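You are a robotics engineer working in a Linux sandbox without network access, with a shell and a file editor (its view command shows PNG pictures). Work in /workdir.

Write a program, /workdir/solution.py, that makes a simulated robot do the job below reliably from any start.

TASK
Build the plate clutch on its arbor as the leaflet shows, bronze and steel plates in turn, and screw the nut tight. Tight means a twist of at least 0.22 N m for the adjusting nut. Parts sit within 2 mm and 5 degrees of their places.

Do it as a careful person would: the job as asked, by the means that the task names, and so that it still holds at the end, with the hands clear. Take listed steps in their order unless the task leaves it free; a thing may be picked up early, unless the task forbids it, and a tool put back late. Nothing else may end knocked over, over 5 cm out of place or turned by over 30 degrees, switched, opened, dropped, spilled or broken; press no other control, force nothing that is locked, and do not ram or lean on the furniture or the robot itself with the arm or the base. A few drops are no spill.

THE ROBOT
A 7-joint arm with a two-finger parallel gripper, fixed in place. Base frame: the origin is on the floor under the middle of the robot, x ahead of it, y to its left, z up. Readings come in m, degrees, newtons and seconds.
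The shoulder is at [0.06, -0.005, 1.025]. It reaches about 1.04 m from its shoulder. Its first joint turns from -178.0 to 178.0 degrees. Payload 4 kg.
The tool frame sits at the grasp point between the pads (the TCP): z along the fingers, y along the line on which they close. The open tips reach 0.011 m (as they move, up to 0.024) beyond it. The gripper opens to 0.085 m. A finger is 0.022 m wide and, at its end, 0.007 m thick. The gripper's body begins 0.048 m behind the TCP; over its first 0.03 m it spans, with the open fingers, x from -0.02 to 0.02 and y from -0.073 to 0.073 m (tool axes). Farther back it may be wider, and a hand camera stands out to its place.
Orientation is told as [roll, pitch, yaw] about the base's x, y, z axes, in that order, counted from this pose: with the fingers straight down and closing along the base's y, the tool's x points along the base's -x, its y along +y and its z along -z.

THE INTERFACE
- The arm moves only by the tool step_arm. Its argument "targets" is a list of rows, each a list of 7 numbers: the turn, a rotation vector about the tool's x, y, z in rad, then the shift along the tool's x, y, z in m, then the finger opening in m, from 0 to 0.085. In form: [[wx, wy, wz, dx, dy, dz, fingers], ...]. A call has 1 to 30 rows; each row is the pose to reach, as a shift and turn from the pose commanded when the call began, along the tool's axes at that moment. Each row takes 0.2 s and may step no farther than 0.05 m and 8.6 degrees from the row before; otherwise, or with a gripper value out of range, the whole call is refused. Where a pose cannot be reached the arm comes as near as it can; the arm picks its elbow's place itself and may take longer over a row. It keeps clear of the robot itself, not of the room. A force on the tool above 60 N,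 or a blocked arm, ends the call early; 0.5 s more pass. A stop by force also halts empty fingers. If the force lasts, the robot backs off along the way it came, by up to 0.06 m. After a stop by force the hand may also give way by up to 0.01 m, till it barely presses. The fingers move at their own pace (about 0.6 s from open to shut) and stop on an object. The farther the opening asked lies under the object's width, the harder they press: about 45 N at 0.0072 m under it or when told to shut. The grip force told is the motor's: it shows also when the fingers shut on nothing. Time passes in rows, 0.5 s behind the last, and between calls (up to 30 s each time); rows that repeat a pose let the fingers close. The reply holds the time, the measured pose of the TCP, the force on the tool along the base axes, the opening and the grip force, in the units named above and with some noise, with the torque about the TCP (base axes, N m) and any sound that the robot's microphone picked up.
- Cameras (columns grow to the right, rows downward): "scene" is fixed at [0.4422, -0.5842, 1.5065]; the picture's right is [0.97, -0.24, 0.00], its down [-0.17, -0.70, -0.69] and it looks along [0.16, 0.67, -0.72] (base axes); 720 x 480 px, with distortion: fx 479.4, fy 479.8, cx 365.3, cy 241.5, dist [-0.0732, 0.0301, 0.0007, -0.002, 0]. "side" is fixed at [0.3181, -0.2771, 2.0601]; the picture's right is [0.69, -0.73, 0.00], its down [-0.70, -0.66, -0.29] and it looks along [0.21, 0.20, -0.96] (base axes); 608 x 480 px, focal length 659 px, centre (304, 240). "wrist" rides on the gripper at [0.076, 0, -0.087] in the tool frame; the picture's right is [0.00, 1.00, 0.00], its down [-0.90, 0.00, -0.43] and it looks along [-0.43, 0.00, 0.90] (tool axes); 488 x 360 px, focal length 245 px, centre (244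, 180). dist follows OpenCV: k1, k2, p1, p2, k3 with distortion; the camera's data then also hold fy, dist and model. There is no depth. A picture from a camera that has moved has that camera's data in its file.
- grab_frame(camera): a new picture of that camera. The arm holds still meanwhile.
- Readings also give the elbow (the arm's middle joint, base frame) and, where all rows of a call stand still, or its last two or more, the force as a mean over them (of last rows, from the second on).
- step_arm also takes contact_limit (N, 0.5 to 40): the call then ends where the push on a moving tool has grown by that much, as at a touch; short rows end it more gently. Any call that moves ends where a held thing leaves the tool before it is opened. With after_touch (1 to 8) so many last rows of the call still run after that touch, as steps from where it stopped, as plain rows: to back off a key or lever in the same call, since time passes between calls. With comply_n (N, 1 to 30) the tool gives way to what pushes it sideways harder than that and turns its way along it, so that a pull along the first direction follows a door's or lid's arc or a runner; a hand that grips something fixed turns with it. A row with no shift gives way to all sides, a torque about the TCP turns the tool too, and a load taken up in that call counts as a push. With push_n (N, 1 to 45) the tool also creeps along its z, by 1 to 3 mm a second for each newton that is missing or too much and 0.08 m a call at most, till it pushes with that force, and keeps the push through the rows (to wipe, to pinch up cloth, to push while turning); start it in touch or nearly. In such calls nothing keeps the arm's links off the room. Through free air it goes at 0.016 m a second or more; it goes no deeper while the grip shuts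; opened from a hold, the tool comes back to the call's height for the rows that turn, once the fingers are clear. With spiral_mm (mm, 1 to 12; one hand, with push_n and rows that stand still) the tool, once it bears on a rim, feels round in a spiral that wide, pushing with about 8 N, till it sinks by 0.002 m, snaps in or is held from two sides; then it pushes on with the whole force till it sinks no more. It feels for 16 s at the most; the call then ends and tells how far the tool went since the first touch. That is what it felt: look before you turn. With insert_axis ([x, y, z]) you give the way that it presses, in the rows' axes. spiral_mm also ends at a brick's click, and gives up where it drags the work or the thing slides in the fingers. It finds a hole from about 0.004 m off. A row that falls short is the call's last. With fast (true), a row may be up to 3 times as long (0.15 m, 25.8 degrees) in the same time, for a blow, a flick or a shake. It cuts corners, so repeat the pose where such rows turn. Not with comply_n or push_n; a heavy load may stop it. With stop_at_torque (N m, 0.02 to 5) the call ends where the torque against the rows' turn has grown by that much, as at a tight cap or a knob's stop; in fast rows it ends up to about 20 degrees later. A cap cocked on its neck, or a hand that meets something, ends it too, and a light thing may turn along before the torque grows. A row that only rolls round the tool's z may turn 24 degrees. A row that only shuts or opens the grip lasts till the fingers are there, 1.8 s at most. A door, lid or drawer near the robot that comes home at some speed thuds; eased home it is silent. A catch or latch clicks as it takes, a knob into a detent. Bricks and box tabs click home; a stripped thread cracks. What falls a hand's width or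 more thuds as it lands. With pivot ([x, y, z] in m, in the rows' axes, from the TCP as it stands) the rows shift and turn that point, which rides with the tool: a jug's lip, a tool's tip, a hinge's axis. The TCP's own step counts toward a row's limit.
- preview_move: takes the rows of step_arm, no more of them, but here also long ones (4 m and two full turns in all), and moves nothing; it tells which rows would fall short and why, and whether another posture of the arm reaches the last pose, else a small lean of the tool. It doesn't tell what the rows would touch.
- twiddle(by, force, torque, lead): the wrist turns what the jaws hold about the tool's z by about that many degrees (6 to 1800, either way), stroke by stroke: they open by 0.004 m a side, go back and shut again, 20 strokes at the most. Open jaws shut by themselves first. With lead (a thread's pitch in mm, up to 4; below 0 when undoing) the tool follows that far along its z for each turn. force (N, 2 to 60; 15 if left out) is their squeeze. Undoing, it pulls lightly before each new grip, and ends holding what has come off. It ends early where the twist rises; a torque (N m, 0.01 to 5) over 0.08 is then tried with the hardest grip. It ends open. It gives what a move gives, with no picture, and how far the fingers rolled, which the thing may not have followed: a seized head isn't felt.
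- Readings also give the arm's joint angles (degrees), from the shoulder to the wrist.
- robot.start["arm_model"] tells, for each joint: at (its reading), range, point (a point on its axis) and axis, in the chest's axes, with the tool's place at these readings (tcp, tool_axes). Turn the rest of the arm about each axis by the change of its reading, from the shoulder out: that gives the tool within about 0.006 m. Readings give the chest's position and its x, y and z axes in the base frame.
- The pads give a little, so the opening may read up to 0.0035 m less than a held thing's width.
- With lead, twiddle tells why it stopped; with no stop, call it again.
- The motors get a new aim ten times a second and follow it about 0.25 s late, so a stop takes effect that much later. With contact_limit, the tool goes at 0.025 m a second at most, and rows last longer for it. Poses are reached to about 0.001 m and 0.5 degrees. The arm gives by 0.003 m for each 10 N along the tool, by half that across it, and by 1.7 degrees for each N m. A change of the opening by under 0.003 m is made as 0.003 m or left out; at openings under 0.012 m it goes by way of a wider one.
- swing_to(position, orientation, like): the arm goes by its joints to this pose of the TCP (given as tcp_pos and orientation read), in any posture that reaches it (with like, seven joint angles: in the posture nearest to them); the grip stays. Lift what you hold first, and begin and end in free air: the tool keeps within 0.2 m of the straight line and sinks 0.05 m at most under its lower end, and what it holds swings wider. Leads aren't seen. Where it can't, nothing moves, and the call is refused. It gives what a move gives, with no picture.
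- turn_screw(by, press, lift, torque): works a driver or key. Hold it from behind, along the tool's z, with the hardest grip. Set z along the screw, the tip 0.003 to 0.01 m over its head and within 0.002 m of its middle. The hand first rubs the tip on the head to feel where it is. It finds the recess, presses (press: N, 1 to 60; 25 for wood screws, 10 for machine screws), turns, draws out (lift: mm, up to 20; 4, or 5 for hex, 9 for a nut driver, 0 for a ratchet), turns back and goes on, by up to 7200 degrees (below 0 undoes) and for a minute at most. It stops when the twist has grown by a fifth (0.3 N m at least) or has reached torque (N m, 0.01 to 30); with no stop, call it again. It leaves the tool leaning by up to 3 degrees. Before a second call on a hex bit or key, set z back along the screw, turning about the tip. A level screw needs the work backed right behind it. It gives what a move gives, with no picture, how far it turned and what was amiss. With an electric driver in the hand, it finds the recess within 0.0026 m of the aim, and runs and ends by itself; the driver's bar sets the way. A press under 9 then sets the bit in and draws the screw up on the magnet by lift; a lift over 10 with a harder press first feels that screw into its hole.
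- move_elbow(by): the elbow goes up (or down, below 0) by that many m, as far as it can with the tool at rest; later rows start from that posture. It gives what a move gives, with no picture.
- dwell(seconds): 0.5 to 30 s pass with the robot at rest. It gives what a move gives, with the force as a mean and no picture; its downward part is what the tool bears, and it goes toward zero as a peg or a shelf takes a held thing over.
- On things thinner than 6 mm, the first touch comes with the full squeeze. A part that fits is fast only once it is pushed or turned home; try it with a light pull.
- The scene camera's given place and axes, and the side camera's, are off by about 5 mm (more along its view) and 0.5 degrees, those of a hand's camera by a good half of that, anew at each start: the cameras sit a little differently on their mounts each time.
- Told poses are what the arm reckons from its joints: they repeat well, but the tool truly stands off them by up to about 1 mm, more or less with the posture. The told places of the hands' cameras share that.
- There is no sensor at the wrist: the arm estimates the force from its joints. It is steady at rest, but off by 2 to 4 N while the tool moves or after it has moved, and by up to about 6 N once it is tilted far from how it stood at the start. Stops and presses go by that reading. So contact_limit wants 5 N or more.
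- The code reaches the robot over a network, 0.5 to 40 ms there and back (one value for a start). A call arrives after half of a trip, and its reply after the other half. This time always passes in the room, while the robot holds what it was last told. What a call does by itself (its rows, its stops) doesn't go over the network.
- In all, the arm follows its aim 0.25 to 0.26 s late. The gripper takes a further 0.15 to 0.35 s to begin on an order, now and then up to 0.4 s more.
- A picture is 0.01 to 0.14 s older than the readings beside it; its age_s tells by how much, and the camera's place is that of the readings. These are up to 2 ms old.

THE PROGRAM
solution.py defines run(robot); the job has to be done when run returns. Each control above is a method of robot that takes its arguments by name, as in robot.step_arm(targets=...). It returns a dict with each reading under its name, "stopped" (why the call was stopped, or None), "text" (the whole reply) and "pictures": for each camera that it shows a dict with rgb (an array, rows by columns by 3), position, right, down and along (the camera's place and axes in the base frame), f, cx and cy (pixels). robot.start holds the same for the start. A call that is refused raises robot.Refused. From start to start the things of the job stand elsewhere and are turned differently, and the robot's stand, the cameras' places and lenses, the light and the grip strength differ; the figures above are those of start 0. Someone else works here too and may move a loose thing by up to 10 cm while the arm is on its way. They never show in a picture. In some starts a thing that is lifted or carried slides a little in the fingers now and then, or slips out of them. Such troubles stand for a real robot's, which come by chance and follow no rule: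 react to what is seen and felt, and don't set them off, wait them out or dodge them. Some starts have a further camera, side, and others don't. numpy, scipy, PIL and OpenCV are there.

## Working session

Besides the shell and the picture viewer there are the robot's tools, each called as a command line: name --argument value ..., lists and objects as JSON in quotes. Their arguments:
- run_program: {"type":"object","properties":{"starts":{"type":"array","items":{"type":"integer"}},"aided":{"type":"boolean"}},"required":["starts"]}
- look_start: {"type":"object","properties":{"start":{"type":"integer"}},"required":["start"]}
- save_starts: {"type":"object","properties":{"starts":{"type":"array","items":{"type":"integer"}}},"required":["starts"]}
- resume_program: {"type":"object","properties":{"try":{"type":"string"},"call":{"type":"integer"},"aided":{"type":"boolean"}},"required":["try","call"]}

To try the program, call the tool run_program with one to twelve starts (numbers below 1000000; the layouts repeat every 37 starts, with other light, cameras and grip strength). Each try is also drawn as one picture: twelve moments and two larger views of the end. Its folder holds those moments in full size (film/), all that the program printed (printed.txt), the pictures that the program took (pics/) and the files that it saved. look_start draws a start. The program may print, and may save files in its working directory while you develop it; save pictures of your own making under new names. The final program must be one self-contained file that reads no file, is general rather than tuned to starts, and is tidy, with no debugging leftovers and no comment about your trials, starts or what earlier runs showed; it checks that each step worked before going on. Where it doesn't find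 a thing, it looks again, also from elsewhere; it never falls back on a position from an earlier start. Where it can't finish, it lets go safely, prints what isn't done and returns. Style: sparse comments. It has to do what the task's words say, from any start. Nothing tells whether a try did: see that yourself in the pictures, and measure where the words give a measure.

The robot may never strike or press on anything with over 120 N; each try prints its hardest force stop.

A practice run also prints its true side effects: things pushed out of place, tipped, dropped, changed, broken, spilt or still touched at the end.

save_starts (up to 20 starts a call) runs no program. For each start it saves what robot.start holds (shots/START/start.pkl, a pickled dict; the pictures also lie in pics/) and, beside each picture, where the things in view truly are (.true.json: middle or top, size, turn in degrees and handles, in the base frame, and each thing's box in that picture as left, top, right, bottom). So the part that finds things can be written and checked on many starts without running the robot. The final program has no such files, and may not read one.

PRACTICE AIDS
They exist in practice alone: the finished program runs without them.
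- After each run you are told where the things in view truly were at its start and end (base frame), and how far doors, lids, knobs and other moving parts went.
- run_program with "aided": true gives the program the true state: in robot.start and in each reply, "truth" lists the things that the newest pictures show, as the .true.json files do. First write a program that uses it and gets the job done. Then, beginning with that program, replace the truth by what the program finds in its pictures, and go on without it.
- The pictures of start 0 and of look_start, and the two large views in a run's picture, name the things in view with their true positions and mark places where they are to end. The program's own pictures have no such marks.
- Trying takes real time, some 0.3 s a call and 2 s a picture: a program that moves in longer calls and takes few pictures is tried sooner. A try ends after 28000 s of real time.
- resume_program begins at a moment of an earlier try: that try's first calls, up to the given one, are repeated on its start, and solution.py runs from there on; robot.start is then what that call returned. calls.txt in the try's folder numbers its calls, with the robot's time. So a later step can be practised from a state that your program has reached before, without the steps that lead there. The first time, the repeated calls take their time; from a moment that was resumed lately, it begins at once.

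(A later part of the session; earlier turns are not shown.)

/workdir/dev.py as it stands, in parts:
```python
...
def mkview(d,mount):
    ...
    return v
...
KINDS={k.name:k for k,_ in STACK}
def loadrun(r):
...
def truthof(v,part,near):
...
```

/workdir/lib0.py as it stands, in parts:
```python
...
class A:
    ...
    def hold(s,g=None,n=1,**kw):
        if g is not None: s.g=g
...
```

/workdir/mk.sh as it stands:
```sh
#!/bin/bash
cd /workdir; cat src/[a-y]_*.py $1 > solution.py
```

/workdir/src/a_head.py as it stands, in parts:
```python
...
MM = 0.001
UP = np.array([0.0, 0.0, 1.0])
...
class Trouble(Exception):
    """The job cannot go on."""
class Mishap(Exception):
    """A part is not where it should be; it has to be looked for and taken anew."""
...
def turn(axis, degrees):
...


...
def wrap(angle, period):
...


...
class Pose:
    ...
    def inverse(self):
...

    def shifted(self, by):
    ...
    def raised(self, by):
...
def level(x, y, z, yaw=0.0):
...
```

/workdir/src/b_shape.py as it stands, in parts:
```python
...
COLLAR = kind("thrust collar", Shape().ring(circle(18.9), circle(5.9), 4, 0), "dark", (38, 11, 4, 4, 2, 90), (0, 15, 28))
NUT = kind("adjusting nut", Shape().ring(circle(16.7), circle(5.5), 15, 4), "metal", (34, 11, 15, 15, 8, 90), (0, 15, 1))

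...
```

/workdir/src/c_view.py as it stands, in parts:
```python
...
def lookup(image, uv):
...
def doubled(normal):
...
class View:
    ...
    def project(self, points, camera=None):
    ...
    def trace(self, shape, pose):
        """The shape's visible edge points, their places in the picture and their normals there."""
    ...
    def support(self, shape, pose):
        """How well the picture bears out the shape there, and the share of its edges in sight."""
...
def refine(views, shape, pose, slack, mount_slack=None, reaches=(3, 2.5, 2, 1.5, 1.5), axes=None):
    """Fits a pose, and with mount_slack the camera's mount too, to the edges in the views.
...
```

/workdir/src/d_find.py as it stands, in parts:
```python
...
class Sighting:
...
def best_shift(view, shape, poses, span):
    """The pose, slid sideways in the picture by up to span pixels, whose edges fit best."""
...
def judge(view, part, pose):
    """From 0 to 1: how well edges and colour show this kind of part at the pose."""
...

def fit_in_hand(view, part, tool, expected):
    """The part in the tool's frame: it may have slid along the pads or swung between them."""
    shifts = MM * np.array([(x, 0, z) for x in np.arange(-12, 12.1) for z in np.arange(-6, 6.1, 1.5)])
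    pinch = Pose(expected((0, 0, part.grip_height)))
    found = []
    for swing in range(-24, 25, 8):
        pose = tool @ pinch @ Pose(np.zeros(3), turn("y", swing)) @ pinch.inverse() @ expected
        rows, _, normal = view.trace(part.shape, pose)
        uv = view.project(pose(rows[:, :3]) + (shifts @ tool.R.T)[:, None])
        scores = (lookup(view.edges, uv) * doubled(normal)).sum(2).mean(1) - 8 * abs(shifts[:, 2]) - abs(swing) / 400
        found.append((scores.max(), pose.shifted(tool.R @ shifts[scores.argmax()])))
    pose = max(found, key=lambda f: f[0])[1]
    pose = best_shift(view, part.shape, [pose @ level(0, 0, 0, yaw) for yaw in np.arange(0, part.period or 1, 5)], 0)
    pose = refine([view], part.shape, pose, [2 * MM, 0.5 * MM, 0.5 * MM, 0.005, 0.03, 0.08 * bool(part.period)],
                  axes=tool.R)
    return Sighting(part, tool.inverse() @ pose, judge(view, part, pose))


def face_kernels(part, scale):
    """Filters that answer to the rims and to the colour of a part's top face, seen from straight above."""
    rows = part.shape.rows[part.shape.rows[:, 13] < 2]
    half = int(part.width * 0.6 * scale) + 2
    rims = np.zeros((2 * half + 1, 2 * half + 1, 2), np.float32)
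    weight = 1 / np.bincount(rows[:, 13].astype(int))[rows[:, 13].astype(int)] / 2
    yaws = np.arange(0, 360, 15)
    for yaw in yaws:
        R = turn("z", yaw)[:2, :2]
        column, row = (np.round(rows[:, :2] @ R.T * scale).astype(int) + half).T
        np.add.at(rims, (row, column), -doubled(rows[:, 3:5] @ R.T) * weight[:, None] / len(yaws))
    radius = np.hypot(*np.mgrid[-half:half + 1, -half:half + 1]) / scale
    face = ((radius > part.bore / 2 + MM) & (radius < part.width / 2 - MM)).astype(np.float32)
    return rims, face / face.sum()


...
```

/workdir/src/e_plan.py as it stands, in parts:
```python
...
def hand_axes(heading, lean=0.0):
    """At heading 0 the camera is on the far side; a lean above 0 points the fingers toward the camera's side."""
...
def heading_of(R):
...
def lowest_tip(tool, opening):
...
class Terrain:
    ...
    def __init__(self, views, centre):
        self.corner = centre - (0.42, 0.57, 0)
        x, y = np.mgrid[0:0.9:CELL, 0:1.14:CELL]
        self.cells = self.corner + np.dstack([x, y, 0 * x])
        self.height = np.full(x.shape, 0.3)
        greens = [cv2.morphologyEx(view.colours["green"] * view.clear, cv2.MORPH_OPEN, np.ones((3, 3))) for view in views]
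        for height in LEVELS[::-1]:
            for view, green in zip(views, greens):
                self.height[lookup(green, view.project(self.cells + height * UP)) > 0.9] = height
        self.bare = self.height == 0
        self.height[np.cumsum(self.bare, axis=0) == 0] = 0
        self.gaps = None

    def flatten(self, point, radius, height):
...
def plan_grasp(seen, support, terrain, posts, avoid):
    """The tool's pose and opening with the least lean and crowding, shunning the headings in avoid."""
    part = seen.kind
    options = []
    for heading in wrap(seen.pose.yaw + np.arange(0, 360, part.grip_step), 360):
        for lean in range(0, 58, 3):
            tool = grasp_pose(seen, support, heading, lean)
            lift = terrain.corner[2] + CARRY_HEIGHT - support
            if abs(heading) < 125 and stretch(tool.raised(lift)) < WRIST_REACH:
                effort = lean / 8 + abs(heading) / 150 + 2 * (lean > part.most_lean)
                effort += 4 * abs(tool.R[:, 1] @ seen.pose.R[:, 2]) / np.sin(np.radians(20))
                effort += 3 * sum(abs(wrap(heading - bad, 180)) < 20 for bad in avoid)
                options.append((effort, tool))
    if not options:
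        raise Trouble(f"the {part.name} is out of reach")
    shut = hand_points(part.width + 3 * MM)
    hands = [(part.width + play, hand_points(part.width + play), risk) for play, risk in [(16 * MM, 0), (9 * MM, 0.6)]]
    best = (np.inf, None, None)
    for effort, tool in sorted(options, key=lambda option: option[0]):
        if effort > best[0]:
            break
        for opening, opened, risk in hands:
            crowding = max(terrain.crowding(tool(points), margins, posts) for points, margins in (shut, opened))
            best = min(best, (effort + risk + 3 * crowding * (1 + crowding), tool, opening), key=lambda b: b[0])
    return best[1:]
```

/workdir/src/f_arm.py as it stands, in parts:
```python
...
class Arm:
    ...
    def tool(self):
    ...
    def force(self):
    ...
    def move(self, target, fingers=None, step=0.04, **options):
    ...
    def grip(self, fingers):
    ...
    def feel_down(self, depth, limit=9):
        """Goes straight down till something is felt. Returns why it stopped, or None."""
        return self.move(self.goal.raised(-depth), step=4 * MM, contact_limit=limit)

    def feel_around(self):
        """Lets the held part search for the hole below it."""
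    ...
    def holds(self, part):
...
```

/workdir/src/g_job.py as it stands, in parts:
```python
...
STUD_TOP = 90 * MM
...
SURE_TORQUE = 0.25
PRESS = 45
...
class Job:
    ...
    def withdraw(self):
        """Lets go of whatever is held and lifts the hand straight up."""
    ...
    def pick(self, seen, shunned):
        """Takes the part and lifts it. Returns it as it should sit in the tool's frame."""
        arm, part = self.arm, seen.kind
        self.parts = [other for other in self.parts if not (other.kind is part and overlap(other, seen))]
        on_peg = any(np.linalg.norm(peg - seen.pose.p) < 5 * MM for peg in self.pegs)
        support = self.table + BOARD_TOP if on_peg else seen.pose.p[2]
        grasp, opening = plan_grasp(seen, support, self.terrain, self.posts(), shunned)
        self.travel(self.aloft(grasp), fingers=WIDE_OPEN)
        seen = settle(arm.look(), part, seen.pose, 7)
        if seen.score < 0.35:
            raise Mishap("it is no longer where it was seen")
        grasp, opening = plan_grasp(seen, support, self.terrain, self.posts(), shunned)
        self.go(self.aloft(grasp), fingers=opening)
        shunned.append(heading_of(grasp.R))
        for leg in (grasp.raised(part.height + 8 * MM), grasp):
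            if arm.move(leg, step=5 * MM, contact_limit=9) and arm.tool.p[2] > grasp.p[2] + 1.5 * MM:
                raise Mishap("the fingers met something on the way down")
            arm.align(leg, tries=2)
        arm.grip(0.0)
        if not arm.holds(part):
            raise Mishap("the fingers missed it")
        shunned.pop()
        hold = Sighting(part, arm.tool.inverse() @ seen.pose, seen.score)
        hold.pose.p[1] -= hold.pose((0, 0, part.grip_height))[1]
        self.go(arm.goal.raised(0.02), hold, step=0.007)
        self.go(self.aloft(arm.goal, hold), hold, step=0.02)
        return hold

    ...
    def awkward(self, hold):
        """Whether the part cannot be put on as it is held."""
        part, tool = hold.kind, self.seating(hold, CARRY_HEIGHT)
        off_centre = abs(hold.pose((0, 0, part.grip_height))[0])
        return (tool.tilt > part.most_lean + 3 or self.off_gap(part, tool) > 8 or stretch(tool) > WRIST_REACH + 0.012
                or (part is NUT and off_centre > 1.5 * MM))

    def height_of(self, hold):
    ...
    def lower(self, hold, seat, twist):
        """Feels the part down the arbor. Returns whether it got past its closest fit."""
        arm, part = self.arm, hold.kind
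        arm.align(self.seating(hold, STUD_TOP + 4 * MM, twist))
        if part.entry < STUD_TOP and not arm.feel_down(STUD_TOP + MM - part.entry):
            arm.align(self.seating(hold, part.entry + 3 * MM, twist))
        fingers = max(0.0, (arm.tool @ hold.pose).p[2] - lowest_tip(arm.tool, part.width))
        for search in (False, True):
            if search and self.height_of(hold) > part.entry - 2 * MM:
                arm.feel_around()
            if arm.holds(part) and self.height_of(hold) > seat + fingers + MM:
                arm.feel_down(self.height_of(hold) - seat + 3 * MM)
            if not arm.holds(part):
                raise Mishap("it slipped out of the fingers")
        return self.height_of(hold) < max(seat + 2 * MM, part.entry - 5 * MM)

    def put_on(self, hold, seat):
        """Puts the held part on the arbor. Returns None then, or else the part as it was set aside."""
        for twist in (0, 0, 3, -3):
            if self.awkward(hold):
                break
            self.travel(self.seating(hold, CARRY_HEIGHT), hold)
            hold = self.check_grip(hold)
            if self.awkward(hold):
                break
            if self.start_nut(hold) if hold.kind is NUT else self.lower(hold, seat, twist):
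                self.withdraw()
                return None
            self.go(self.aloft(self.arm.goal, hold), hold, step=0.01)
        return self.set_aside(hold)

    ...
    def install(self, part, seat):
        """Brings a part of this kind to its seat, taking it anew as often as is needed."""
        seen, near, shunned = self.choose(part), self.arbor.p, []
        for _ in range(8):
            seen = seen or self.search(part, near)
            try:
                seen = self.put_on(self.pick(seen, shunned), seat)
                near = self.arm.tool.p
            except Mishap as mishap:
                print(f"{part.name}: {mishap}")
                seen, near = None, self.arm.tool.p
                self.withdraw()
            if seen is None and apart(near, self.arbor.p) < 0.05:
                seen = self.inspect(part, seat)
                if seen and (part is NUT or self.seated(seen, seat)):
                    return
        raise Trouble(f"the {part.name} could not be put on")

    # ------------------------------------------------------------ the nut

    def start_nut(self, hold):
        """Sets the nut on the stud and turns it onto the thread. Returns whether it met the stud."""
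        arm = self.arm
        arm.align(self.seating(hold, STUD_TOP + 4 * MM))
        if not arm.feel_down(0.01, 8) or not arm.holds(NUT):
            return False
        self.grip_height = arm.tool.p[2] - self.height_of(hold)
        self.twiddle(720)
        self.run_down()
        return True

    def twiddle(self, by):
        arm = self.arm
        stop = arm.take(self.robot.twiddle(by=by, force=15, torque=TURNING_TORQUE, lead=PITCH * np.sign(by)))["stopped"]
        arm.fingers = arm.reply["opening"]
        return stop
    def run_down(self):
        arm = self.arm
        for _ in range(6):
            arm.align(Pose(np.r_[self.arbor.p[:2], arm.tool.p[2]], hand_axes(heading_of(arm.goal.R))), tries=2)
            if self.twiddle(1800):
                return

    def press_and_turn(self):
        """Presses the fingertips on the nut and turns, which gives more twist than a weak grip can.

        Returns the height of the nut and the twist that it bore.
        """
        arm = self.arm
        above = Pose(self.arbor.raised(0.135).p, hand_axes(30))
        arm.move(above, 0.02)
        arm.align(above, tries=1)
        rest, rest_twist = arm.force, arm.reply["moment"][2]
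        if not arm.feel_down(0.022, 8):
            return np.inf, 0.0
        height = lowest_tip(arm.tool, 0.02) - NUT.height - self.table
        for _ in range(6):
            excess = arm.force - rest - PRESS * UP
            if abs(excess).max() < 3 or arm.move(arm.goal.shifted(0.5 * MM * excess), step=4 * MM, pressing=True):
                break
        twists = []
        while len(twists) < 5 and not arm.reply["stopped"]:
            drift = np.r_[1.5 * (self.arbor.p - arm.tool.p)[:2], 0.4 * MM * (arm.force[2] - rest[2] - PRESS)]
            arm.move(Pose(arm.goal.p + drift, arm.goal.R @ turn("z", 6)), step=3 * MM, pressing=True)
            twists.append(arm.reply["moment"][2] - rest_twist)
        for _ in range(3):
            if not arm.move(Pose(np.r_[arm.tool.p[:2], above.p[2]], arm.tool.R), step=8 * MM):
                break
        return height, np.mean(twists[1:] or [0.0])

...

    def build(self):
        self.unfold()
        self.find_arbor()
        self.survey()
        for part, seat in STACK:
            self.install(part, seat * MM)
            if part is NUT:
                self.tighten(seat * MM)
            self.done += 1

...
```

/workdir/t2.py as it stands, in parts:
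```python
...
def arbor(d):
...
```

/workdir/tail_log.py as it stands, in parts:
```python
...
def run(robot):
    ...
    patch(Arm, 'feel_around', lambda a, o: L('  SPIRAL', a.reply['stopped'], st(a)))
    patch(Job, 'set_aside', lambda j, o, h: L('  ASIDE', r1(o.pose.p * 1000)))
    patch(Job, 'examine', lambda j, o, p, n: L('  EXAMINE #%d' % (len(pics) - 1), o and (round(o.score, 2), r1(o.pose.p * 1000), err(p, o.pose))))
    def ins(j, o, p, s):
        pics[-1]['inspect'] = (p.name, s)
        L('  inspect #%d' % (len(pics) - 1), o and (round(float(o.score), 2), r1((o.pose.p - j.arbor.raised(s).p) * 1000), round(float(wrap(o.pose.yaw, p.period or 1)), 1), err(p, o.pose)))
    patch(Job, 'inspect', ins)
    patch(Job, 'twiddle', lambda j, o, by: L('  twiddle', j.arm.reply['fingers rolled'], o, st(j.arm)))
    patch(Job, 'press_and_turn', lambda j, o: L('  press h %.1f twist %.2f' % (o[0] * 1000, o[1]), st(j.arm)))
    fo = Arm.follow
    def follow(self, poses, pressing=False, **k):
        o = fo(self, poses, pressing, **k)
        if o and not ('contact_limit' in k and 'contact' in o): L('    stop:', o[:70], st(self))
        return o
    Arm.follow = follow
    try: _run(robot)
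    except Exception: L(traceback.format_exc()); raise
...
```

View /workdir/v/a.png

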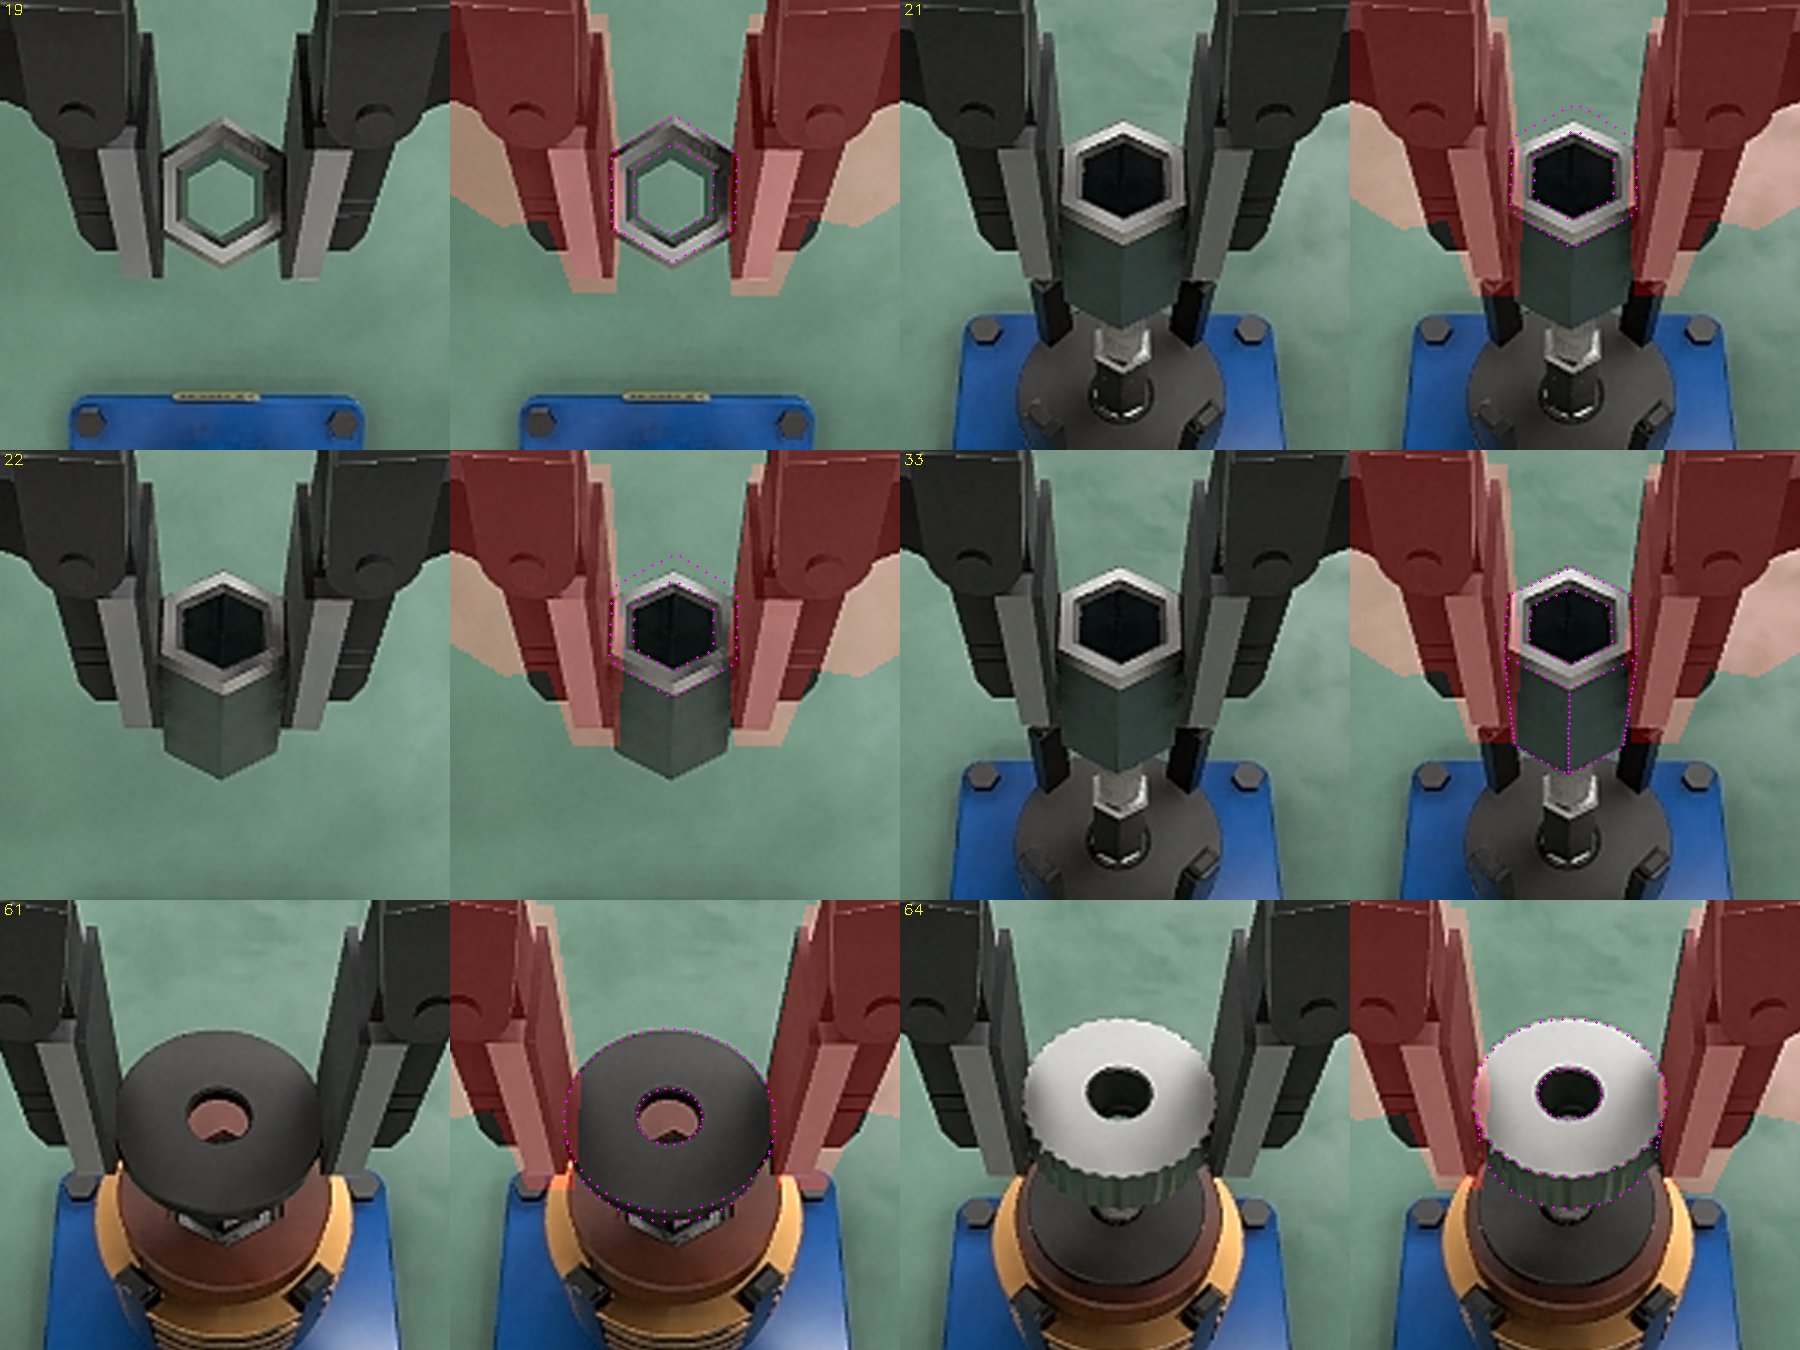

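```bash
cd /workdir; cat > ed.py <<'E'
def sub(p,old,new,n=1):
    p='/workdir/src/'+p; s=open(p).read(); assert old in s,(p,old); open(p,'w').write(s.replace(old,new,n))
def between(p,a,b,new):
    p='/workdir/src/'+p; s=open(p).read(); i=s.index(a); j=s.index(b,i+1) if b else len(s); open(p,'w').write(s[:i]+new+s[j:])
E
python3 - <<'E'
exec(open('/workdir/ed.py').read())
between('d_find.py','def fit_in_hand','def face_kernels','''def fit_in_hand(view, part, tool, expected):
    """The part in the tool's frame. It may have slid across the pads and, less likely, along them or swung."""
    pinch = Pose(expected((0, 0, part.grip_height)))
    shifts = MM * np.array([(x, y, 0) for x in np.arange(-12, 12.1, 0.75) for y in (-0.6, 0, 0.6)]) @ tool.R.T

    def rough(sink, swing):
        pose = tool @ pinch @ Pose(sink * MM * UP, turn("y", swing)) @ pinch.inverse() @ expected
        rows, _, normal = view.trace(part.shape, pose)
        scores = (lookup(view.edges, view.project(pose(rows[:, :3]) + shifts[:, None])) * doubled(normal)).sum((1, 2))
        return scores.max() / np.sqrt(len(rows)), pose.shifted(shifts[scores.argmax()])

    def fine(pose, sink, swing):
        yaws = wrap(np.arange(0, part.period or 1, 5), part.period or 1)
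        pose = best_shift(view, part.shape, [pose @ level(0, 0, 0, yaw) for yaw in yaws], 0)
        pose = refine([view], part.shape, pose, [2 * MM, MM, sink, 0.003, swing, 0.08 * bool(part.period)], axes=tool.R)
        evidence = view.support(part.shape, pose)[0] * np.sqrt(len(view.trace(part.shape, pose)[0]))
        return evidence, Sighting(part, tool.inverse() @ pose, judge(view, part, pose))

    evidence, plain = fine(rough(0, 0)[1], 0.1 * MM, 0.003)
    others = sorted((rough(sink, swing) for sink in range(-6, 9, 2) for swing in range(-28, 29, 7)), key=lambda f: -f[0])
    better, other = max((fine(pose, MM, 0.05) for _, pose in others[:4]), key=lambda f: f[0])
    change = plain.pose.inverse() @ other.pose
    return other if better > 1.15 * evidence and (np.linalg.norm(change.p) > 2.3 * MM or change.tilt > 4) else plain


''')
sub('f_arm.py','step=4 * MM, contact_limit=limit)','step=4 * MM, pressing=True, contact_limit=limit)')
sub('e_plan.py','''        self.height[np.cumsum(self.bare, axis=0) == 0] = 0
''','''        self.height[np.cumsum(self.bare, axis=0) == 0] = 0
        self.height = np.minimum(self.height, np.maximum(ndimage.grey_opening(self.height, 7), 0.04))
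''')
sub('e_plan.py','''                effort += 4 * abs''','''                effort += 0.4 * (abs(wrap(heading - seen.pose.yaw, part.period or 1)) > 1)
                effort += 4 * abs''')
sub('b_shape.py','(0, 15, 1))','(0, 15, 0))')
sub('g_job.py','part.most_lean + 3','part.most_lean + 2')
sub('g_job.py','''        shunned.append(heading_of(grasp.R))
        for leg in (grasp.raised(part.height + 8 * MM), grasp):
            if arm.move(leg, step=5 * MM, contact_limit=9) and arm.tool.p[2] > grasp.p[2] + 1.5 * MM:
''','''        for leg in (grasp.raised(part.height + 8 * MM), grasp):
            if arm.move(leg, step=5 * MM, contact_limit=9) and arm.tool.p[2] > grasp.p[2] + 1.5 * MM:
                shunned.append(heading_of(grasp.R))
''')
sub('g_job.py','        shunned.pop()\n','')
between('g_job.py','        fingers = max(0.0, (arm.tool','    def put_on','''        overhang = max(0.0, (arm.tool @ hold.pose).p[2] - lowest_tip(arm.tool, part.width))
        engaged = max(seat + 2 * MM, part.entry - 6 * MM)
        for search in (False, True):
            if search and self.height_of(hold) > engaged:
                arm.feel_around()
            if arm.holds(part) and self.height_of(hold) > seat + overhang + MM:
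                arm.feel_down(self.height_of(hold) - seat + 2 * MM)
            if not arm.holds(part):
                raise Mishap("it slipped out of the fingers")
        return self.height_of(hold) < max(engaged, seat + overhang + MM)

''')
sub('g_job.py','arm.feel_down(0.01, 8) or','arm.feel_down(0.016, 8) or')
between('g_job.py','        for _ in range(6):\n            excess','    def build','''        for _ in range(8):
            excess = arm.force - rest - PRESS * UP
            if abs(excess).max() < 3:
                break
            arm.move(arm.goal.shifted(0.5 * MM * excess), step=4 * MM, pressing=True)
        twists = []
        while len(twists) < 5 and arm.force[2] - rest[2] > PRESS / 2:
            drift = np.r_[1.5 * (self.arbor.p - arm.tool.p)[:2], 0.4 * MM * (arm.force[2] - rest[2] - PRESS)]
            if arm.move(Pose(arm.goal.p + drift, arm.goal.R @ turn("z", 6)), step=3 * MM, pressing=True):
                break
            twists.append(arm.reply["moment"][2] - rest_twist)
        for _ in range(3):
            if not arm.move(Pose(np.r_[arm.tool.p[:2], above.p[2]], arm.tool.R), step=8 * MM):
                break
        return height, twists[1:]

    def tighten(self, seat):
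        arm, twists = self.arm, []
        for _ in range(8):
            height, stroke = self.press_and_turn()
            twists += stroke
            if height > seat + 1.5 * MM or len(twists) >= 8 and np.mean(twists[-8:]) < SURE_TORQUE / 2:
                arm.grip(NUT.width + 16 * MM)
                arm.move(Pose(np.r_[self.arbor.p[:2], self.grip_height + min(height, STUD_TOP)], hand_axes(0)), step=0.01)
                self.run_down()
                self.withdraw()
                twists = []
            elif len(twists) >= 8 and np.mean(twists[-8:]) > SURE_TORQUE:
                return
        raise Trouble("the nut could not be shown to be tight")

''')
sub('g_job.py','return np.inf, 0.0','return np.inf, []')
sub('g_job.py','the twist that it bore.','the twists that it bore.')
E
sed -i "s/lambda j, o: L('  press h %.1f twist %.2f' % (o\[0\] \* 1000, o\[1\]), st(j.arm)))/lambda j, o: L('  press h %.1f twist %.2fx%d' % (o[0] * 1000, np.mean(o[1] or [0]), len(o[1])), st(j.arm)))/" tail_log.py
cat > t11.py <<'E'
exec(open('dev.py').read())
import time
rows=[]
for r in sorted(sum((glob.glob(f'runs/{a}_start*') for a in sys.argv[1:]),[])):
    d=loadrun(r[5:]); A=Pose(*d['arbor']); off=np.r_[A.p[:2]-np.round(A.p[:2]/.005)*.005,A.p[2]-.74]
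    for i,p in enumerate(d['pics']):
        if 'hold' not in p or not p['truth']: continue
        v=mkview(p,d['mount']); name,hp,hR=p['hold']; part=KINDS[name]; e=Pose(hp,hR); c=(0,0,part.height/2)
        t0=time.time(); f=fit_in_hand(v,part,v.tool,e); t0=time.time()-t0; t=truthof(v,part,v.tool.p)
        if t is None: continue
        tc=v.tool.inverse()(t['centre']+off); slid=(tc-e(c))*1000; er=(f.pose(c)-tc)*1000; rows.append(er)
        if np.abs(slid).max()>1.6 or np.abs(er).max()>1.1 or f.score<.5 or t['tilt']>3: print(r[5:],i,name[:6],'slid',slid,'tilt',t['tilt'],'| err',er,'tilt %.1f score %.2f'%((v.tool@f.pose).tilt,f.score))
rows=np.array(rows); ok=np.abs(rows).max(1)<2; print(len(rows),'mean',rows[ok].mean(0),'sd',rows[ok].std(0),'%.1fs'%t0)
E
python3 t11.py 020
```

```text
020_start12 37 steel  slid [-1.15  0.27 -0.28] tilt 1 | err [-1.11  0.2   0.26] tilt 0.2 score 0.66
020_start12 40 bronze slid [ 1.81 -0.58 -1.  ] tilt 2 | err [-0.69  0.1   0.97] tilt 0.3 score 0.79
020_start4 19 hub slid [-0.68  1.01 -0.28] tilt 0 | err [-1.04 -0.38  0.29] tilt 0.7 score 0.41
020_start4 22 hub slid [10.34  0.26 -2.52] tilt 23 | err [-0.37  0.04  0.34] tilt 23.2 score 0.74
020_start4 65 adjust slid [ 1.09 -0.39 -2.01] tilt 1 | err [-1.03  0.27  1.99] tilt 0.2 score 0.77
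49 mean [-0.38 -0.03  0.24] sd [0.36 0.37 0.44] 0.1s
```

```bash
cd /workdir; ./mk.sh tail_log.py; python3 -c "import ast;ast.parse(open('solution.py').read())"
```

```text
(no output)
```

run_program --starts '[1,2,3,5,6,7,8,9,10,11]' --aided true

```text
start 1: the program ran to its end; ended at 689 s after 463 calls; force stops 0; side effects: none; picture: runs/021_start1/film.png
truly, at the start (base frame, m): clutch washer middle [0.588, 0.33, 0.761], turned -90.0 degrees; clutch drum middle [0.612, 0.059, 0.762], turned -83.0 degrees; clutch hub middle [0.58, 0.394, 0.756], turned -139.0 degrees; bronze clutch plate middle [0.68, 0.35, 0.761], turned -90.0 degrees; steel clutch plate middle [0.68, -0.14, 0.761], turned -73.0 degrees; bronze clutch plate middle [0.68, 0.258, 0.761], turned -68.0 degrees; steel clutch plate middle [0.68, -0.225, 0.761], turned -39.0 degrees; bronze clutch plate middle [0.772, 0.35, 0.761], turned -46.0 degrees; steel clutch plate middle [0.77, -0.14, 0.761], turned -5.0 degrees; bronze clutch plate middle [0.772, 0.258, 0.761], turned -24.0 degrees; pressure plate middle [0.578, 0.175, 0.745], turned -139.0 degrees; thrust collar middle [0.77, -0.225, 0.761], turned -90.0 degrees; adjusting nut middle [0.744, -0.062, 0.747], turned 138.0 degrees
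truly, at the end (base frame, m): clutch washer middle [0.725, 0.06, 0.764], turned -90.0 degrees; clutch drum middle [0.725, 0.06, 0.788], turned -90.0 degrees; clutch hub middle [0.725, 0.06, 0.794], turned -150.0 degrees; bronze clutch plate middle [0.726, 0.06, 0.788], turned -90.0 degrees; steel clutch plate middle [0.725, 0.059, 0.784], turned -90.0 degrees; bronze clutch plate middle [0.726, 0.06, 0.78], turned -90.0 degrees; steel clutch plate middle [0.725, 0.059, 0.792], turned -31.0 degrees; bronze clutch plate middle [0.725, 0.06, 0.804], turned -91.0 degrees; steel clutch plate middle [0.725, 0.059, 0.8], turned -30.0 degrees; bronze clutch plate middle [0.726, 0.06, 0.796], turned 0.0 degrees; pressure plate middle [0.726, 0.06, 0.811], turned -150.0 degrees; thrust collar middle [0.725, 0.059, 0.818], turned -90.0 degrees; adjusting nut middle [0.725, 0.06, 0.828], turned 19.0 degrees; clutch leaflet middle [1.021, 0.126, 0.873], turned -78.0 degrees
The clutch is built and its nut is tight.

start 2: the program ran to its end; ended at 990 s after 623 calls; force stops 0; side effects: none; picture: runs/021_start2/film.png
truly, at the start (base frame, m): clutch washer middle [0.488, 0.23, 0.761], turned -90.0 degrees; clutch drum middle [0.517, -0.028, 0.762], turned -18.0 degrees; clutch hub middle [0.702, -0.086, 0.756], turned -33.0 degrees; bronze clutch plate middle [0.58, 0.25, 0.761], turned -90.0 degrees; steel clutch plate middle [0.58, -0.24, 0.761], turned -73.0 degrees; bronze clutch plate middle [0.58, 0.158, 0.761], turned -68.0 degrees; steel clutch plate middle [0.58, -0.325, 0.761], turned -39.0 degrees; bronze clutch plate middle [0.672, 0.25, 0.761], turned -46.0 degrees; steel clutch plate middle [0.67, -0.24, 0.761], turned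 -5.0 degrees; bronze clutch plate middle [0.672, 0.158, 0.761], turned -24.0 degrees; pressure plate middle [0.557, -0.377, 0.745], turned 161.0 degrees; thrust collar middle [0.67, -0.325, 0.761], turned -90.0 degrees; adjusting nut middle [0.502, -0.143, 0.747], turned 128.0 degrees; flanged bush middle [0.625, -0.52, 0.751], turned -90.0 degrees; gear spacer middle [0.545, -0.55, 0.748], turned -90.0 degrees; short gear shaft middle [0.705, -0.527, 0.78], turned -90.0 degrees
truly, at the end (base frame, m): clutch washer middle [0.625, -0.04, 0.764], turned -93.0 degrees; clutch drum middle [0.625, -0.04, 0.788], turned -87.0 degrees; clutch hub middle [0.625, -0.04, 0.794], turned 27.0 degrees; bronze clutch plate middle [0.625, -0.04, 0.788], turned -86.0 degrees; steel clutch plate middle [0.625, -0.04, 0.784], turned -96.0 degrees; bronze clutch plate middle [0.626, -0.041, 0.78], turned -87.0 degrees; steel clutch plate middle [0.625, -0.04, 0.792], turned -36.0 degrees; bronze clutch plate middle [0.625, -0.041, 0.803], turned -87.0 degrees; steel clutch plate middle [0.625, -0.04, 0.8], turned -32.0 degrees; bronze clutch plate middle [0.625, -0.04, 0.796], turned 4.0 degrees; pressure plate middle [0.625, -0.04, 0.811], turned -30.0 degrees; thrust collar middle [0.626, -0.04, 0.818], turned -91.0 degrees; adjusting nut middle [0.625, -0.04, 0.828], turned -4.0 degrees; clutch leaflet middle [0.926, -0.005, 0.873], turned -100.0 degrees
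hub: the fingers missed it
hub: it slipped out of the fingers
adjusting nut: it slipped out of the fingers
The clutch is built and its nut is tight.

start 3: the program ran to its end; ended at 727 s after 458 calls; force stops 0; side effects: none; picture: runs/021_start3/film.png
truly, at the start (base frame, m): clutch washer middle [0.488, 0.18, 0.761], turned -90.0 degrees; clutch drum middle [0.705, -0.059, 0.762], turned 118.0 degrees; clutch hub middle [0.568, -0.224, 0.756], turned -102.0 degrees; bronze clutch plate middle [0.58, 0.2, 0.761], turned -90.0 degrees; steel clutch plate middle [0.58, -0.29, 0.761], turned -73.0 degrees; bronze clutch plate middle [0.58, 0.108, 0.761], turned -68.0 degrees; steel clutch plate middle [0.58, -0.375, 0.761], turned -39.0 degrees; bronze clutch plate middle [0.672, 0.2, 0.761], turned -46.0 degrees; steel clutch plate middle [0.67, -0.29, 0.761], turned -5.0 degrees; bronze clutch plate middle [0.672, 0.108, 0.761], turned -24.0 degrees; pressure plate middle [0.521, -0.062, 0.745], turned -105.0 degrees; thrust collar middle [0.67, -0.375, 0.761], turned -90.0 degrees; adjusting nut middle [0.522, -0.464, 0.747], turned 63.0 degrees
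truly, at the end (base frame, m): clutch washer middle [0.625, -0.09, 0.764], turned -91.0 degrees; clutch drum middle [0.625, -0.09, 0.788], turned 89.0 degrees; clutch hub middle [0.625, -0.09, 0.794], turned -90.0 degrees; bronze clutch plate middle [0.626, -0.091, 0.788], turned -91.0 degrees; steel clutch plate middle [0.625, -0.091, 0.784], turned -90.0 degrees; bronze clutch plate middle [0.626, -0.091, 0.78], turned -91.0 degrees; steel clutch plate middle [0.625, -0.09, 0.792], turned -30.0 degrees; bronze clutch plate middle [0.626, -0.09, 0.804], turned -91.0 degrees; steel clutch plate middle [0.625, -0.09, 0.8], turned -31.0 degrees; bronze clutch plate middle [0.626, -0.09, 0.796], turned -1.0 degrees; pressure plate middle [0.625, -0.091, 0.811], turned -91.0 degrees; thrust collar middle [0.624, -0.09, 0.818], turned -90.0 degrees; adjusting nut middle [0.625, -0.09, 0.828], turned -102.0 degrees; clutch leaflet middle [0.92, -0.056, 0.873], turned -98.0 degrees
adjusting nut: it slipped out of the fingers
adjusting nut: the fingers missed it
The clutch is built and its nut is tight.

start 5: the program ran to its end; ended at 640 s after 414 calls; force stops 0; side effects: none; picture: runs/021_start5/film.png
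truly, at the start (base frame, m): clutch washer middle [0.438, 0.33, 0.761], turned -90.0 degrees; clutch drum middle [0.538, -0.062, 0.762], turned 95.0 degrees; clutch hub middle [0.58, 0.134, 0.756], turned 63.0 degrees; bronze clutch plate middle [0.53, 0.35, 0.761], turned -90.0 degrees; steel clutch plate middle [0.53, -0.14, 0.761], turned -73.0 degrees; bronze clutch plate middle [0.53, 0.258, 0.761], turned -68.0 degrees; steel clutch plate middle [0.53, -0.225, 0.761], turned -39.0 degrees; bronze clutch plate middle [0.622, 0.35, 0.761], turned -46.0 degrees; steel clutch plate middle [0.62, -0.14, 0.761], turned -5.0 degrees; bronze clutch plate middle [0.622, 0.258, 0.761], turned -24.0 degrees; pressure plate middle [0.508, 0.074, 0.745], turned 150.0 degrees; thrust collar middle [0.62, -0.225, 0.761], turned -90.0 degrees; adjusting nut middle [0.434, -0.272, 0.747], turned -116.0 degrees; clutch leaflet middle [0.818, 0.073, 0.873], turned -91.0 degrees
truly, at the end (base frame, m): clutch washer middle [0.575, 0.06, 0.764], turned -90.0 degrees; clutch drum middle [0.575, 0.06, 0.788], turned 90.0 degrees; clutch hub middle [0.575, 0.06, 0.794], turned 150.0 degrees; bronze clutch plate middle [0.575, 0.06, 0.788], turned -90.0 degrees; steel clutch plate middle [0.575, 0.06, 0.784], turned -91.0 degrees; bronze clutch plate middle [0.575, 0.06, 0.78], turned -90.0 degrees; steel clutch plate middle [0.575, 0.06, 0.792], turned -30.0 degrees; bronze clutch plate middle [0.575, 0.06, 0.804], turned -90.0 degrees; steel clutch plate middle [0.576, 0.06, 0.8], turned -31.0 degrees; bronze clutch plate middle [0.575, 0.061, 0.796], turned -90.0 degrees; pressure plate middle [0.575, 0.06, 0.811], turned 149.0 degrees; thrust collar middle [0.575, 0.06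, 0.818], turned -90.0 degrees; adjusting nut middle [0.575, 0.06, 0.828], turned 91.0 degrees; clutch leaflet middle [0.818, 0.073, 0.873], turned -91.0 degrees
The clutch is built and its nut is tight.

start 6: the program ran to its end; ended at 934 s after 597 calls; force stops 0; side effects: none; picture: runs/021_start6/film.png
truly, at the start (base frame, m): clutch washer middle [0.588, 0.18, 0.761], turned -90.0 degrees; clutch drum middle [0.564, -0.002, 0.762], turned 68.0 degrees; clutch hub middle [0.551, -0.106, 0.756], turned 122.0 degrees; bronze clutch plate middle [0.68, 0.2, 0.761], turned -90.0 degrees; steel clutch plate middle [0.68, -0.29, 0.761], turned -73.0 degrees; bronze clutch plate middle [0.68, 0.108, 0.761], turned -68.0 degrees; steel clutch plate middle [0.68, -0.375, 0.761], turned -39.0 degrees; bronze clutch plate middle [0.772, 0.2, 0.761], turned -46.0 degrees; steel clutch plate middle [0.77, -0.29, 0.761], turned -5.0 degrees; bronze clutch plate middle [0.772, 0.108, 0.761], turned -24.0 degrees; pressure plate middle [0.622, -0.397, 0.745], turned -72.0 degrees; thrust collar middle [0.77, -0.375, 0.761], turned -90.0 degrees; adjusting nut middle [0.728, -0.182, 0.747], turned 18.0 degrees
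truly, at the end (base frame, m): clutch washer middle [0.725, -0.09, 0.764], turned -88.0 degrees; clutch drum middle [0.725, -0.09, 0.788], turned 90.0 degrees; clutch hub middle [0.725, -0.09, 0.794], turned -149.0 degrees; bronze clutch plate middle [0.725, -0.091, 0.788], turned -91.0 degrees; steel clutch plate middle [0.725, -0.09, 0.784], turned -87.0 degrees; bronze clutch plate middle [0.726, -0.09, 0.78], turned -90.0 degrees; steel clutch plate middle [0.725, -0.09, 0.792], turned -31.0 degrees; bronze clutch plate middle [0.725, -0.09, 0.804], turned -90.0 degrees; steel clutch plate middle [0.725, -0.09, 0.8], turned 31.0 degrees; bronze clutch plate middle [0.726, -0.09, 0.796], turned -1.0 degrees; pressure plate middle [0.725, -0.09, 0.811], turned -150.0 degrees; thrust collar middle [0.725, -0.089, 0.818], turned -76.0 degrees; adjusting nut middle [0.725, -0.09, 0.828], turned -144.0 degrees; clutch leaflet middle [0.993, 0.007, 0.873], turned -107.0 degrees
hub: it slipped out of the fingers
hub: the fingers missed it
Stopped: the nut could not be shown to be tight. Not done: adjusting nut.

start 7: the program ran to its end; ended at 187 s after 144 calls; force stops 0; side effects: none; picture: runs/021_start7/film.png
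truly, at the start (base frame, m): clutch washer middle [0.488, 0.33, 0.761], turned -90.0 degrees; clutch drum middle [0.529, 0.143, 0.762], turned -14.0 degrees; clutch hub middle [0.725, -0.155, 0.756], turned 1.0 degrees; bronze clutch plate middle [0.58, 0.35, 0.761], turned -90.0 degrees; steel clutch plate middle [0.58, -0.14, 0.761], turned -73.0 degrees; bronze clutch plate middle [0.58, 0.258, 0.761], turned -68.0 degrees; steel clutch plate middle [0.58, -0.225, 0.761], turned -39.0 degrees; bronze clutch plate middle [0.672, 0.35, 0.761], turned -46.0 degrees; steel clutch plate middle [0.67, -0.14, 0.761], turned -5.0 degrees; bronze clutch plate middle [0.672, 0.258, 0.761], turned -24.0 degrees; pressure plate middle [0.503, -0.057, 0.745], turned 63.0 degrees; thrust collar middle [0.67, -0.225, 0.761], turned -90.0 degrees; adjusting nut middle [0.615, -0.059, 0.747], turned 129.0 degrees
truly, at the end (base frame, m): clutch washer middle [0.625, 0.06, 0.764], turned -90.0 degrees; clutch drum middle [0.625, 0.06, 0.788], turned 1.0 degrees; clutch hub middle [0.518, 0.03, 0.751], turned 65.0 degrees; bronze clutch plate middle [0.58, 0.35, 0.761], turned -90.0 degrees; steel clutch plate middle [0.58, -0.14, 0.761], turned -73.0 degrees; bronze clutch plate middle [0.58, 0.258, 0.761], turned -68.0 degrees; steel clutch plate middle [0.58, -0.225, 0.761], turned -39.0 degrees; bronze clutch plate middle [0.672, 0.35, 0.761], turned -46.0 degrees; steel clutch plate middle [0.67, -0.14, 0.761], turned -5.0 degrees; bronze clutch plate middle [0.672, 0.258, 0.761], turned -24.0 degrees; pressure plate middle [0.503, -0.057, 0.745], turned 63.0 degrees; thrust collar middle [0.67, -0.225, 0.761], turned -90.0 degrees; adjusting nut middle [0.615, -0.059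, 0.747], turned 129.0 degrees
hub: the arm fell short
Stopped: the hub was not found. Not done: hub, bronze plate, steel plate, bronze plate, steel plate, bronze plate, steel plate, bronze plate, pressure plate, thrust collar, adjusting nut.

start 8: the program ran to its end; ended at 688 s after 463 calls; force stops 0; side effects: none; picture: runs/021_start8/film.png
truly, at the start (base frame, m): clutch washer middle [0.588, 0.13, 0.761], turned -90.0 degrees; clutch drum middle [0.759, -0.048, 0.762], turned 33.0 degrees; clutch hub middle [0.569, -0.048, 0.756], turned -7.0 degrees; bronze clutch plate middle [0.68, 0.15, 0.761], turned -90.0 degrees; steel clutch plate middle [0.68, -0.34, 0.761], turned -73.0 degrees; bronze clutch plate middle [0.68, 0.058, 0.761], turned -68.0 degrees; steel clutch plate middle [0.68, -0.425, 0.761], turned -39.0 degrees; bronze clutch plate middle [0.772, 0.15, 0.761], turned -46.0 degrees; steel clutch plate middle [0.77, -0.34, 0.761], turned -5.0 degrees; bronze clutch plate middle [0.772, 0.058, 0.761], turned -24.0 degrees; pressure plate middle [0.63, -0.156, 0.745], turned 102.0 degrees; thrust collar middle [0.77, -0.425, 0.761], turned -90.0 degrees; adjusting nut middle [0.613, -0.246, 0.747], turned 166.0 degrees
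truly, at the end (base frame, m): clutch washer middle [0.725, -0.14, 0.764], turned -90.0 degrees; clutch drum middle [0.725, -0.14, 0.788], turned 90.0 degrees; clutch hub middle [0.725, -0.14, 0.794], turned -30.0 degrees; bronze clutch plate middle [0.726, -0.14, 0.788], turned -90.0 degrees; steel clutch plate middle [0.725, -0.14, 0.784], turned -90.0 degrees; bronze clutch plate middle [0.725, -0.14, 0.78], turned -90.0 degrees; steel clutch plate middle [0.725, -0.14, 0.792], turned -31.0 degrees; bronze clutch plate middle [0.725, -0.14, 0.804], turned -90.0 degrees; steel clutch plate middle [0.725, -0.14, 0.8], turned 31.0 degrees; bronze clutch plate middle [0.726, -0.141, 0.796], turned -90.0 degrees; pressure plate middle [0.726, -0.14, 0.811], turned 89.0 degrees; thrust collar middle [0.725, -0.141, 0.819], turned -76.0 degrees; adjusting nut middle [0.725, -0.14, 0.828], turned 55.0 degrees; clutch leaflet middle [0.965, -0.149, 0.873], turned -84.0 degrees
bronze plate: the arm fell short
The clutch is built and its nut is tight.

start 9: the program ran to its end; ended at 673 s after 449 calls; force stops 0; side effects: none; picture: runs/021_start9/film.png
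truly, at the start (base frame, m): clutch washer middle [0.538, 0.23, 0.761], turned -90.0 degrees; clutch drum middle [0.787, -0.043, 0.762], turned 67.0 degrees; clutch hub middle [0.586, 0.038, 0.756], turned -39.0 degrees; bronze clutch plate middle [0.63, 0.25, 0.761], turned -90.0 degrees; steel clutch plate middle [0.63, -0.24, 0.761], turned -73.0 degrees; bronze clutch plate middle [0.63, 0.158, 0.761], turned -68.0 degrees; steel clutch plate middle [0.63, -0.325, 0.761], turned -39.0 degrees; bronze clutch plate middle [0.722, 0.25, 0.761], turned -46.0 degrees; steel clutch plate middle [0.72, -0.24, 0.761], turned -5.0 degrees; bronze clutch plate middle [0.722, 0.158, 0.761], turned -24.0 degrees; pressure plate middle [0.641, -0.124, 0.745], turned -60.0 degrees; thrust collar middle [0.72, -0.325, 0.761], turned -90.0 degrees; adjusting nut middle [0.528, -0.336, 0.747], turned 6.0 degrees
truly, at the end (base frame, m): clutch washer middle [0.675, -0.04, 0.764], turned -90.0 degrees; clutch drum middle [0.675, -0.04, 0.788], turned 89.0 degrees; clutch hub middle [0.675, -0.04, 0.794], turned -30.0 degrees; bronze clutch plate middle [0.675, -0.041, 0.788], turned -90.0 degrees; steel clutch plate middle [0.675, -0.04, 0.784], turned -90.0 degrees; bronze clutch plate middle [0.675, -0.04, 0.78], turned -91.0 degrees; steel clutch plate middle [0.675, -0.04, 0.792], turned -31.0 degrees; bronze clutch plate middle [0.675, -0.041, 0.804], turned -91.0 degrees; steel clutch plate middle [0.675, -0.041, 0.8], turned -31.0 degrees; bronze clutch plate middle [0.674, -0.04, 0.796], turned 0.0 degrees; pressure plate middle [0.675, -0.041, 0.811], turned 29.0 degrees; thrust collar middle [0.675, -0.041, 0.818], turned -90.0 degrees; adjusting nut middle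 [0.675, -0.04, 0.828], turned -160.0 degrees; clutch leaflet middle [0.985, -0.083, 0.873], turned -100.0 degrees
The clutch is built and its nut is tight.

start 10: the program ran to its end; ended at 787 s after 447 calls; force stops 0; side effects: none; picture: runs/021_start10/film.png
truly, at the start (base frame, m): clutch washer middle [0.438, 0.13, 0.761], turned -90.0 degrees; clutch drum middle [0.418, -0.211, 0.762], turned 156.0 degrees; clutch hub middle [0.719, 0.038, 0.756], turned 165.0 degrees; bronze clutch plate middle [0.53, 0.15, 0.761], turned -90.0 degrees; steel clutch plate middle [0.53, -0.34, 0.761], turned -73.0 degrees; bronze clutch plate middle [0.53, 0.058, 0.761], turned -68.0 degrees; steel clutch plate middle [0.53, -0.425, 0.761], turned -39.0 degrees; bronze clutch plate middle [0.622, 0.15, 0.761], turned -46.0 degrees; steel clutch plate middle [0.62, -0.34, 0.761], turned -5.0 degrees; bronze clutch plate middle [0.622, 0.058, 0.761], turned -24.0 degrees; pressure plate middle [0.553, -0.033, 0.745], turned -89.0 degrees; thrust collar middle [0.62, -0.425, 0.761], turned -90.0 degrees; adjusting nut middle [0.694, -0.42, 0.747], turned 93.0 degrees
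truly, at the end (base frame, m): clutch washer middle [0.575, -0.14, 0.764], turned -90.0 degrees; clutch drum middle [0.575, -0.14, 0.788], turned 179.0 degrees; clutch hub middle [0.575, -0.14, 0.794], turned -91.0 degrees; bronze clutch plate middle [0.575, -0.141, 0.788], turned -91.0 degrees; steel clutch plate middle [0.575, -0.14, 0.784], turned -91.0 degrees; bronze clutch plate middle [0.576, -0.14, 0.78], turned -90.0 degrees; steel clutch plate middle [0.575, -0.14, 0.792], turned -31.0 degrees; bronze clutch plate middle [0.575, -0.141, 0.803], turned -91.0 degrees; steel clutch plate middle [0.575, -0.14, 0.8], turned -31.0 degrees; bronze clutch plate middle [0.575, -0.14, 0.796], turned -1.0 degrees; pressure plate middle [0.576, -0.14, 0.811], turned -91.0 degrees; thrust collar middle [0.575, -0.141, 0.818], turned -91.0 degrees; adjusting nut middle [0.575, -0.14, 0.828], turned 64.0 degrees; clutch leaflet middle [0.866, -0.204, 0.873], turned -84.0 degrees
drum: the fingers met something on the way down
The clutch is built and its nut is tight.

start 11: the program ran to its end; ended at 712 s after 448 calls; force stops 0; side effects: none; picture: runs/021_start11/film.png
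truly, at the start (base frame, m): clutch washer middle [0.538, 0.18, 0.761], turned -90.0 degrees; clutch drum middle [0.541, -0.162, 0.762], turned -122.0 degrees; clutch hub middle [0.621, 0.031, 0.756], turned 178.0 degrees; bronze clutch plate middle [0.63, 0.2, 0.761], turned -90.0 degrees; steel clutch plate middle [0.63, -0.29, 0.761], turned -73.0 degrees; bronze clutch plate middle [0.63, 0.108, 0.761], turned -68.0 degrees; steel clutch plate middle [0.63, -0.375, 0.761], turned -39.0 degrees; bronze clutch plate middle [0.722, 0.2, 0.761], turned -46.0 degrees; steel clutch plate middle [0.72, -0.29, 0.761], turned -5.0 degrees; bronze clutch plate middle [0.722, 0.108, 0.761], turned -24.0 degrees; pressure plate middle [0.498, -0.046, 0.745], turned -47.0 degrees; thrust collar middle [0.72, -0.375, 0.761], turned -90.0 degrees; adjusting nut middle [0.548, -0.265, 0.747], turned 159.0 degrees
truly, at the end (base frame, m): clutch washer middle [0.675, -0.09, 0.764], turned -89.0 degrees; clutch drum middle [0.675, -0.09, 0.788], turned -90.0 degrees; clutch hub middle [0.675, -0.09, 0.794], turned 150.0 degrees; bronze clutch plate middle [0.676, -0.09, 0.788], turned -90.0 degrees; steel clutch plate middle [0.675, -0.09, 0.784], turned -90.0 degrees; bronze clutch plate middle [0.675, -0.09, 0.78], turned -90.0 degrees; steel clutch plate middle [0.675, -0.09, 0.792], turned -29.0 degrees; bronze clutch plate middle [0.676, -0.091, 0.804], turned -90.0 degrees; steel clutch plate middle [0.675, -0.09, 0.8], turned 29.0 degrees; bronze clutch plate middle [0.675, -0.09, 0.796], turned -90.0 degrees; pressure plate middle [0.675, -0.09, 0.811], turned -30.0 degrees; thrust collar middle [0.675, -0.091, 0.818], turned -90.0 degrees; adjusting nut middle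 [0.675, -0.09, 0.828], turned 42.0 degrees; clutch leaflet middle [0.894, -0.027, 0.873], turned -86.0 degrees
drum: it slipped out of the fingers
The clutch is built and its nut is tight.
```

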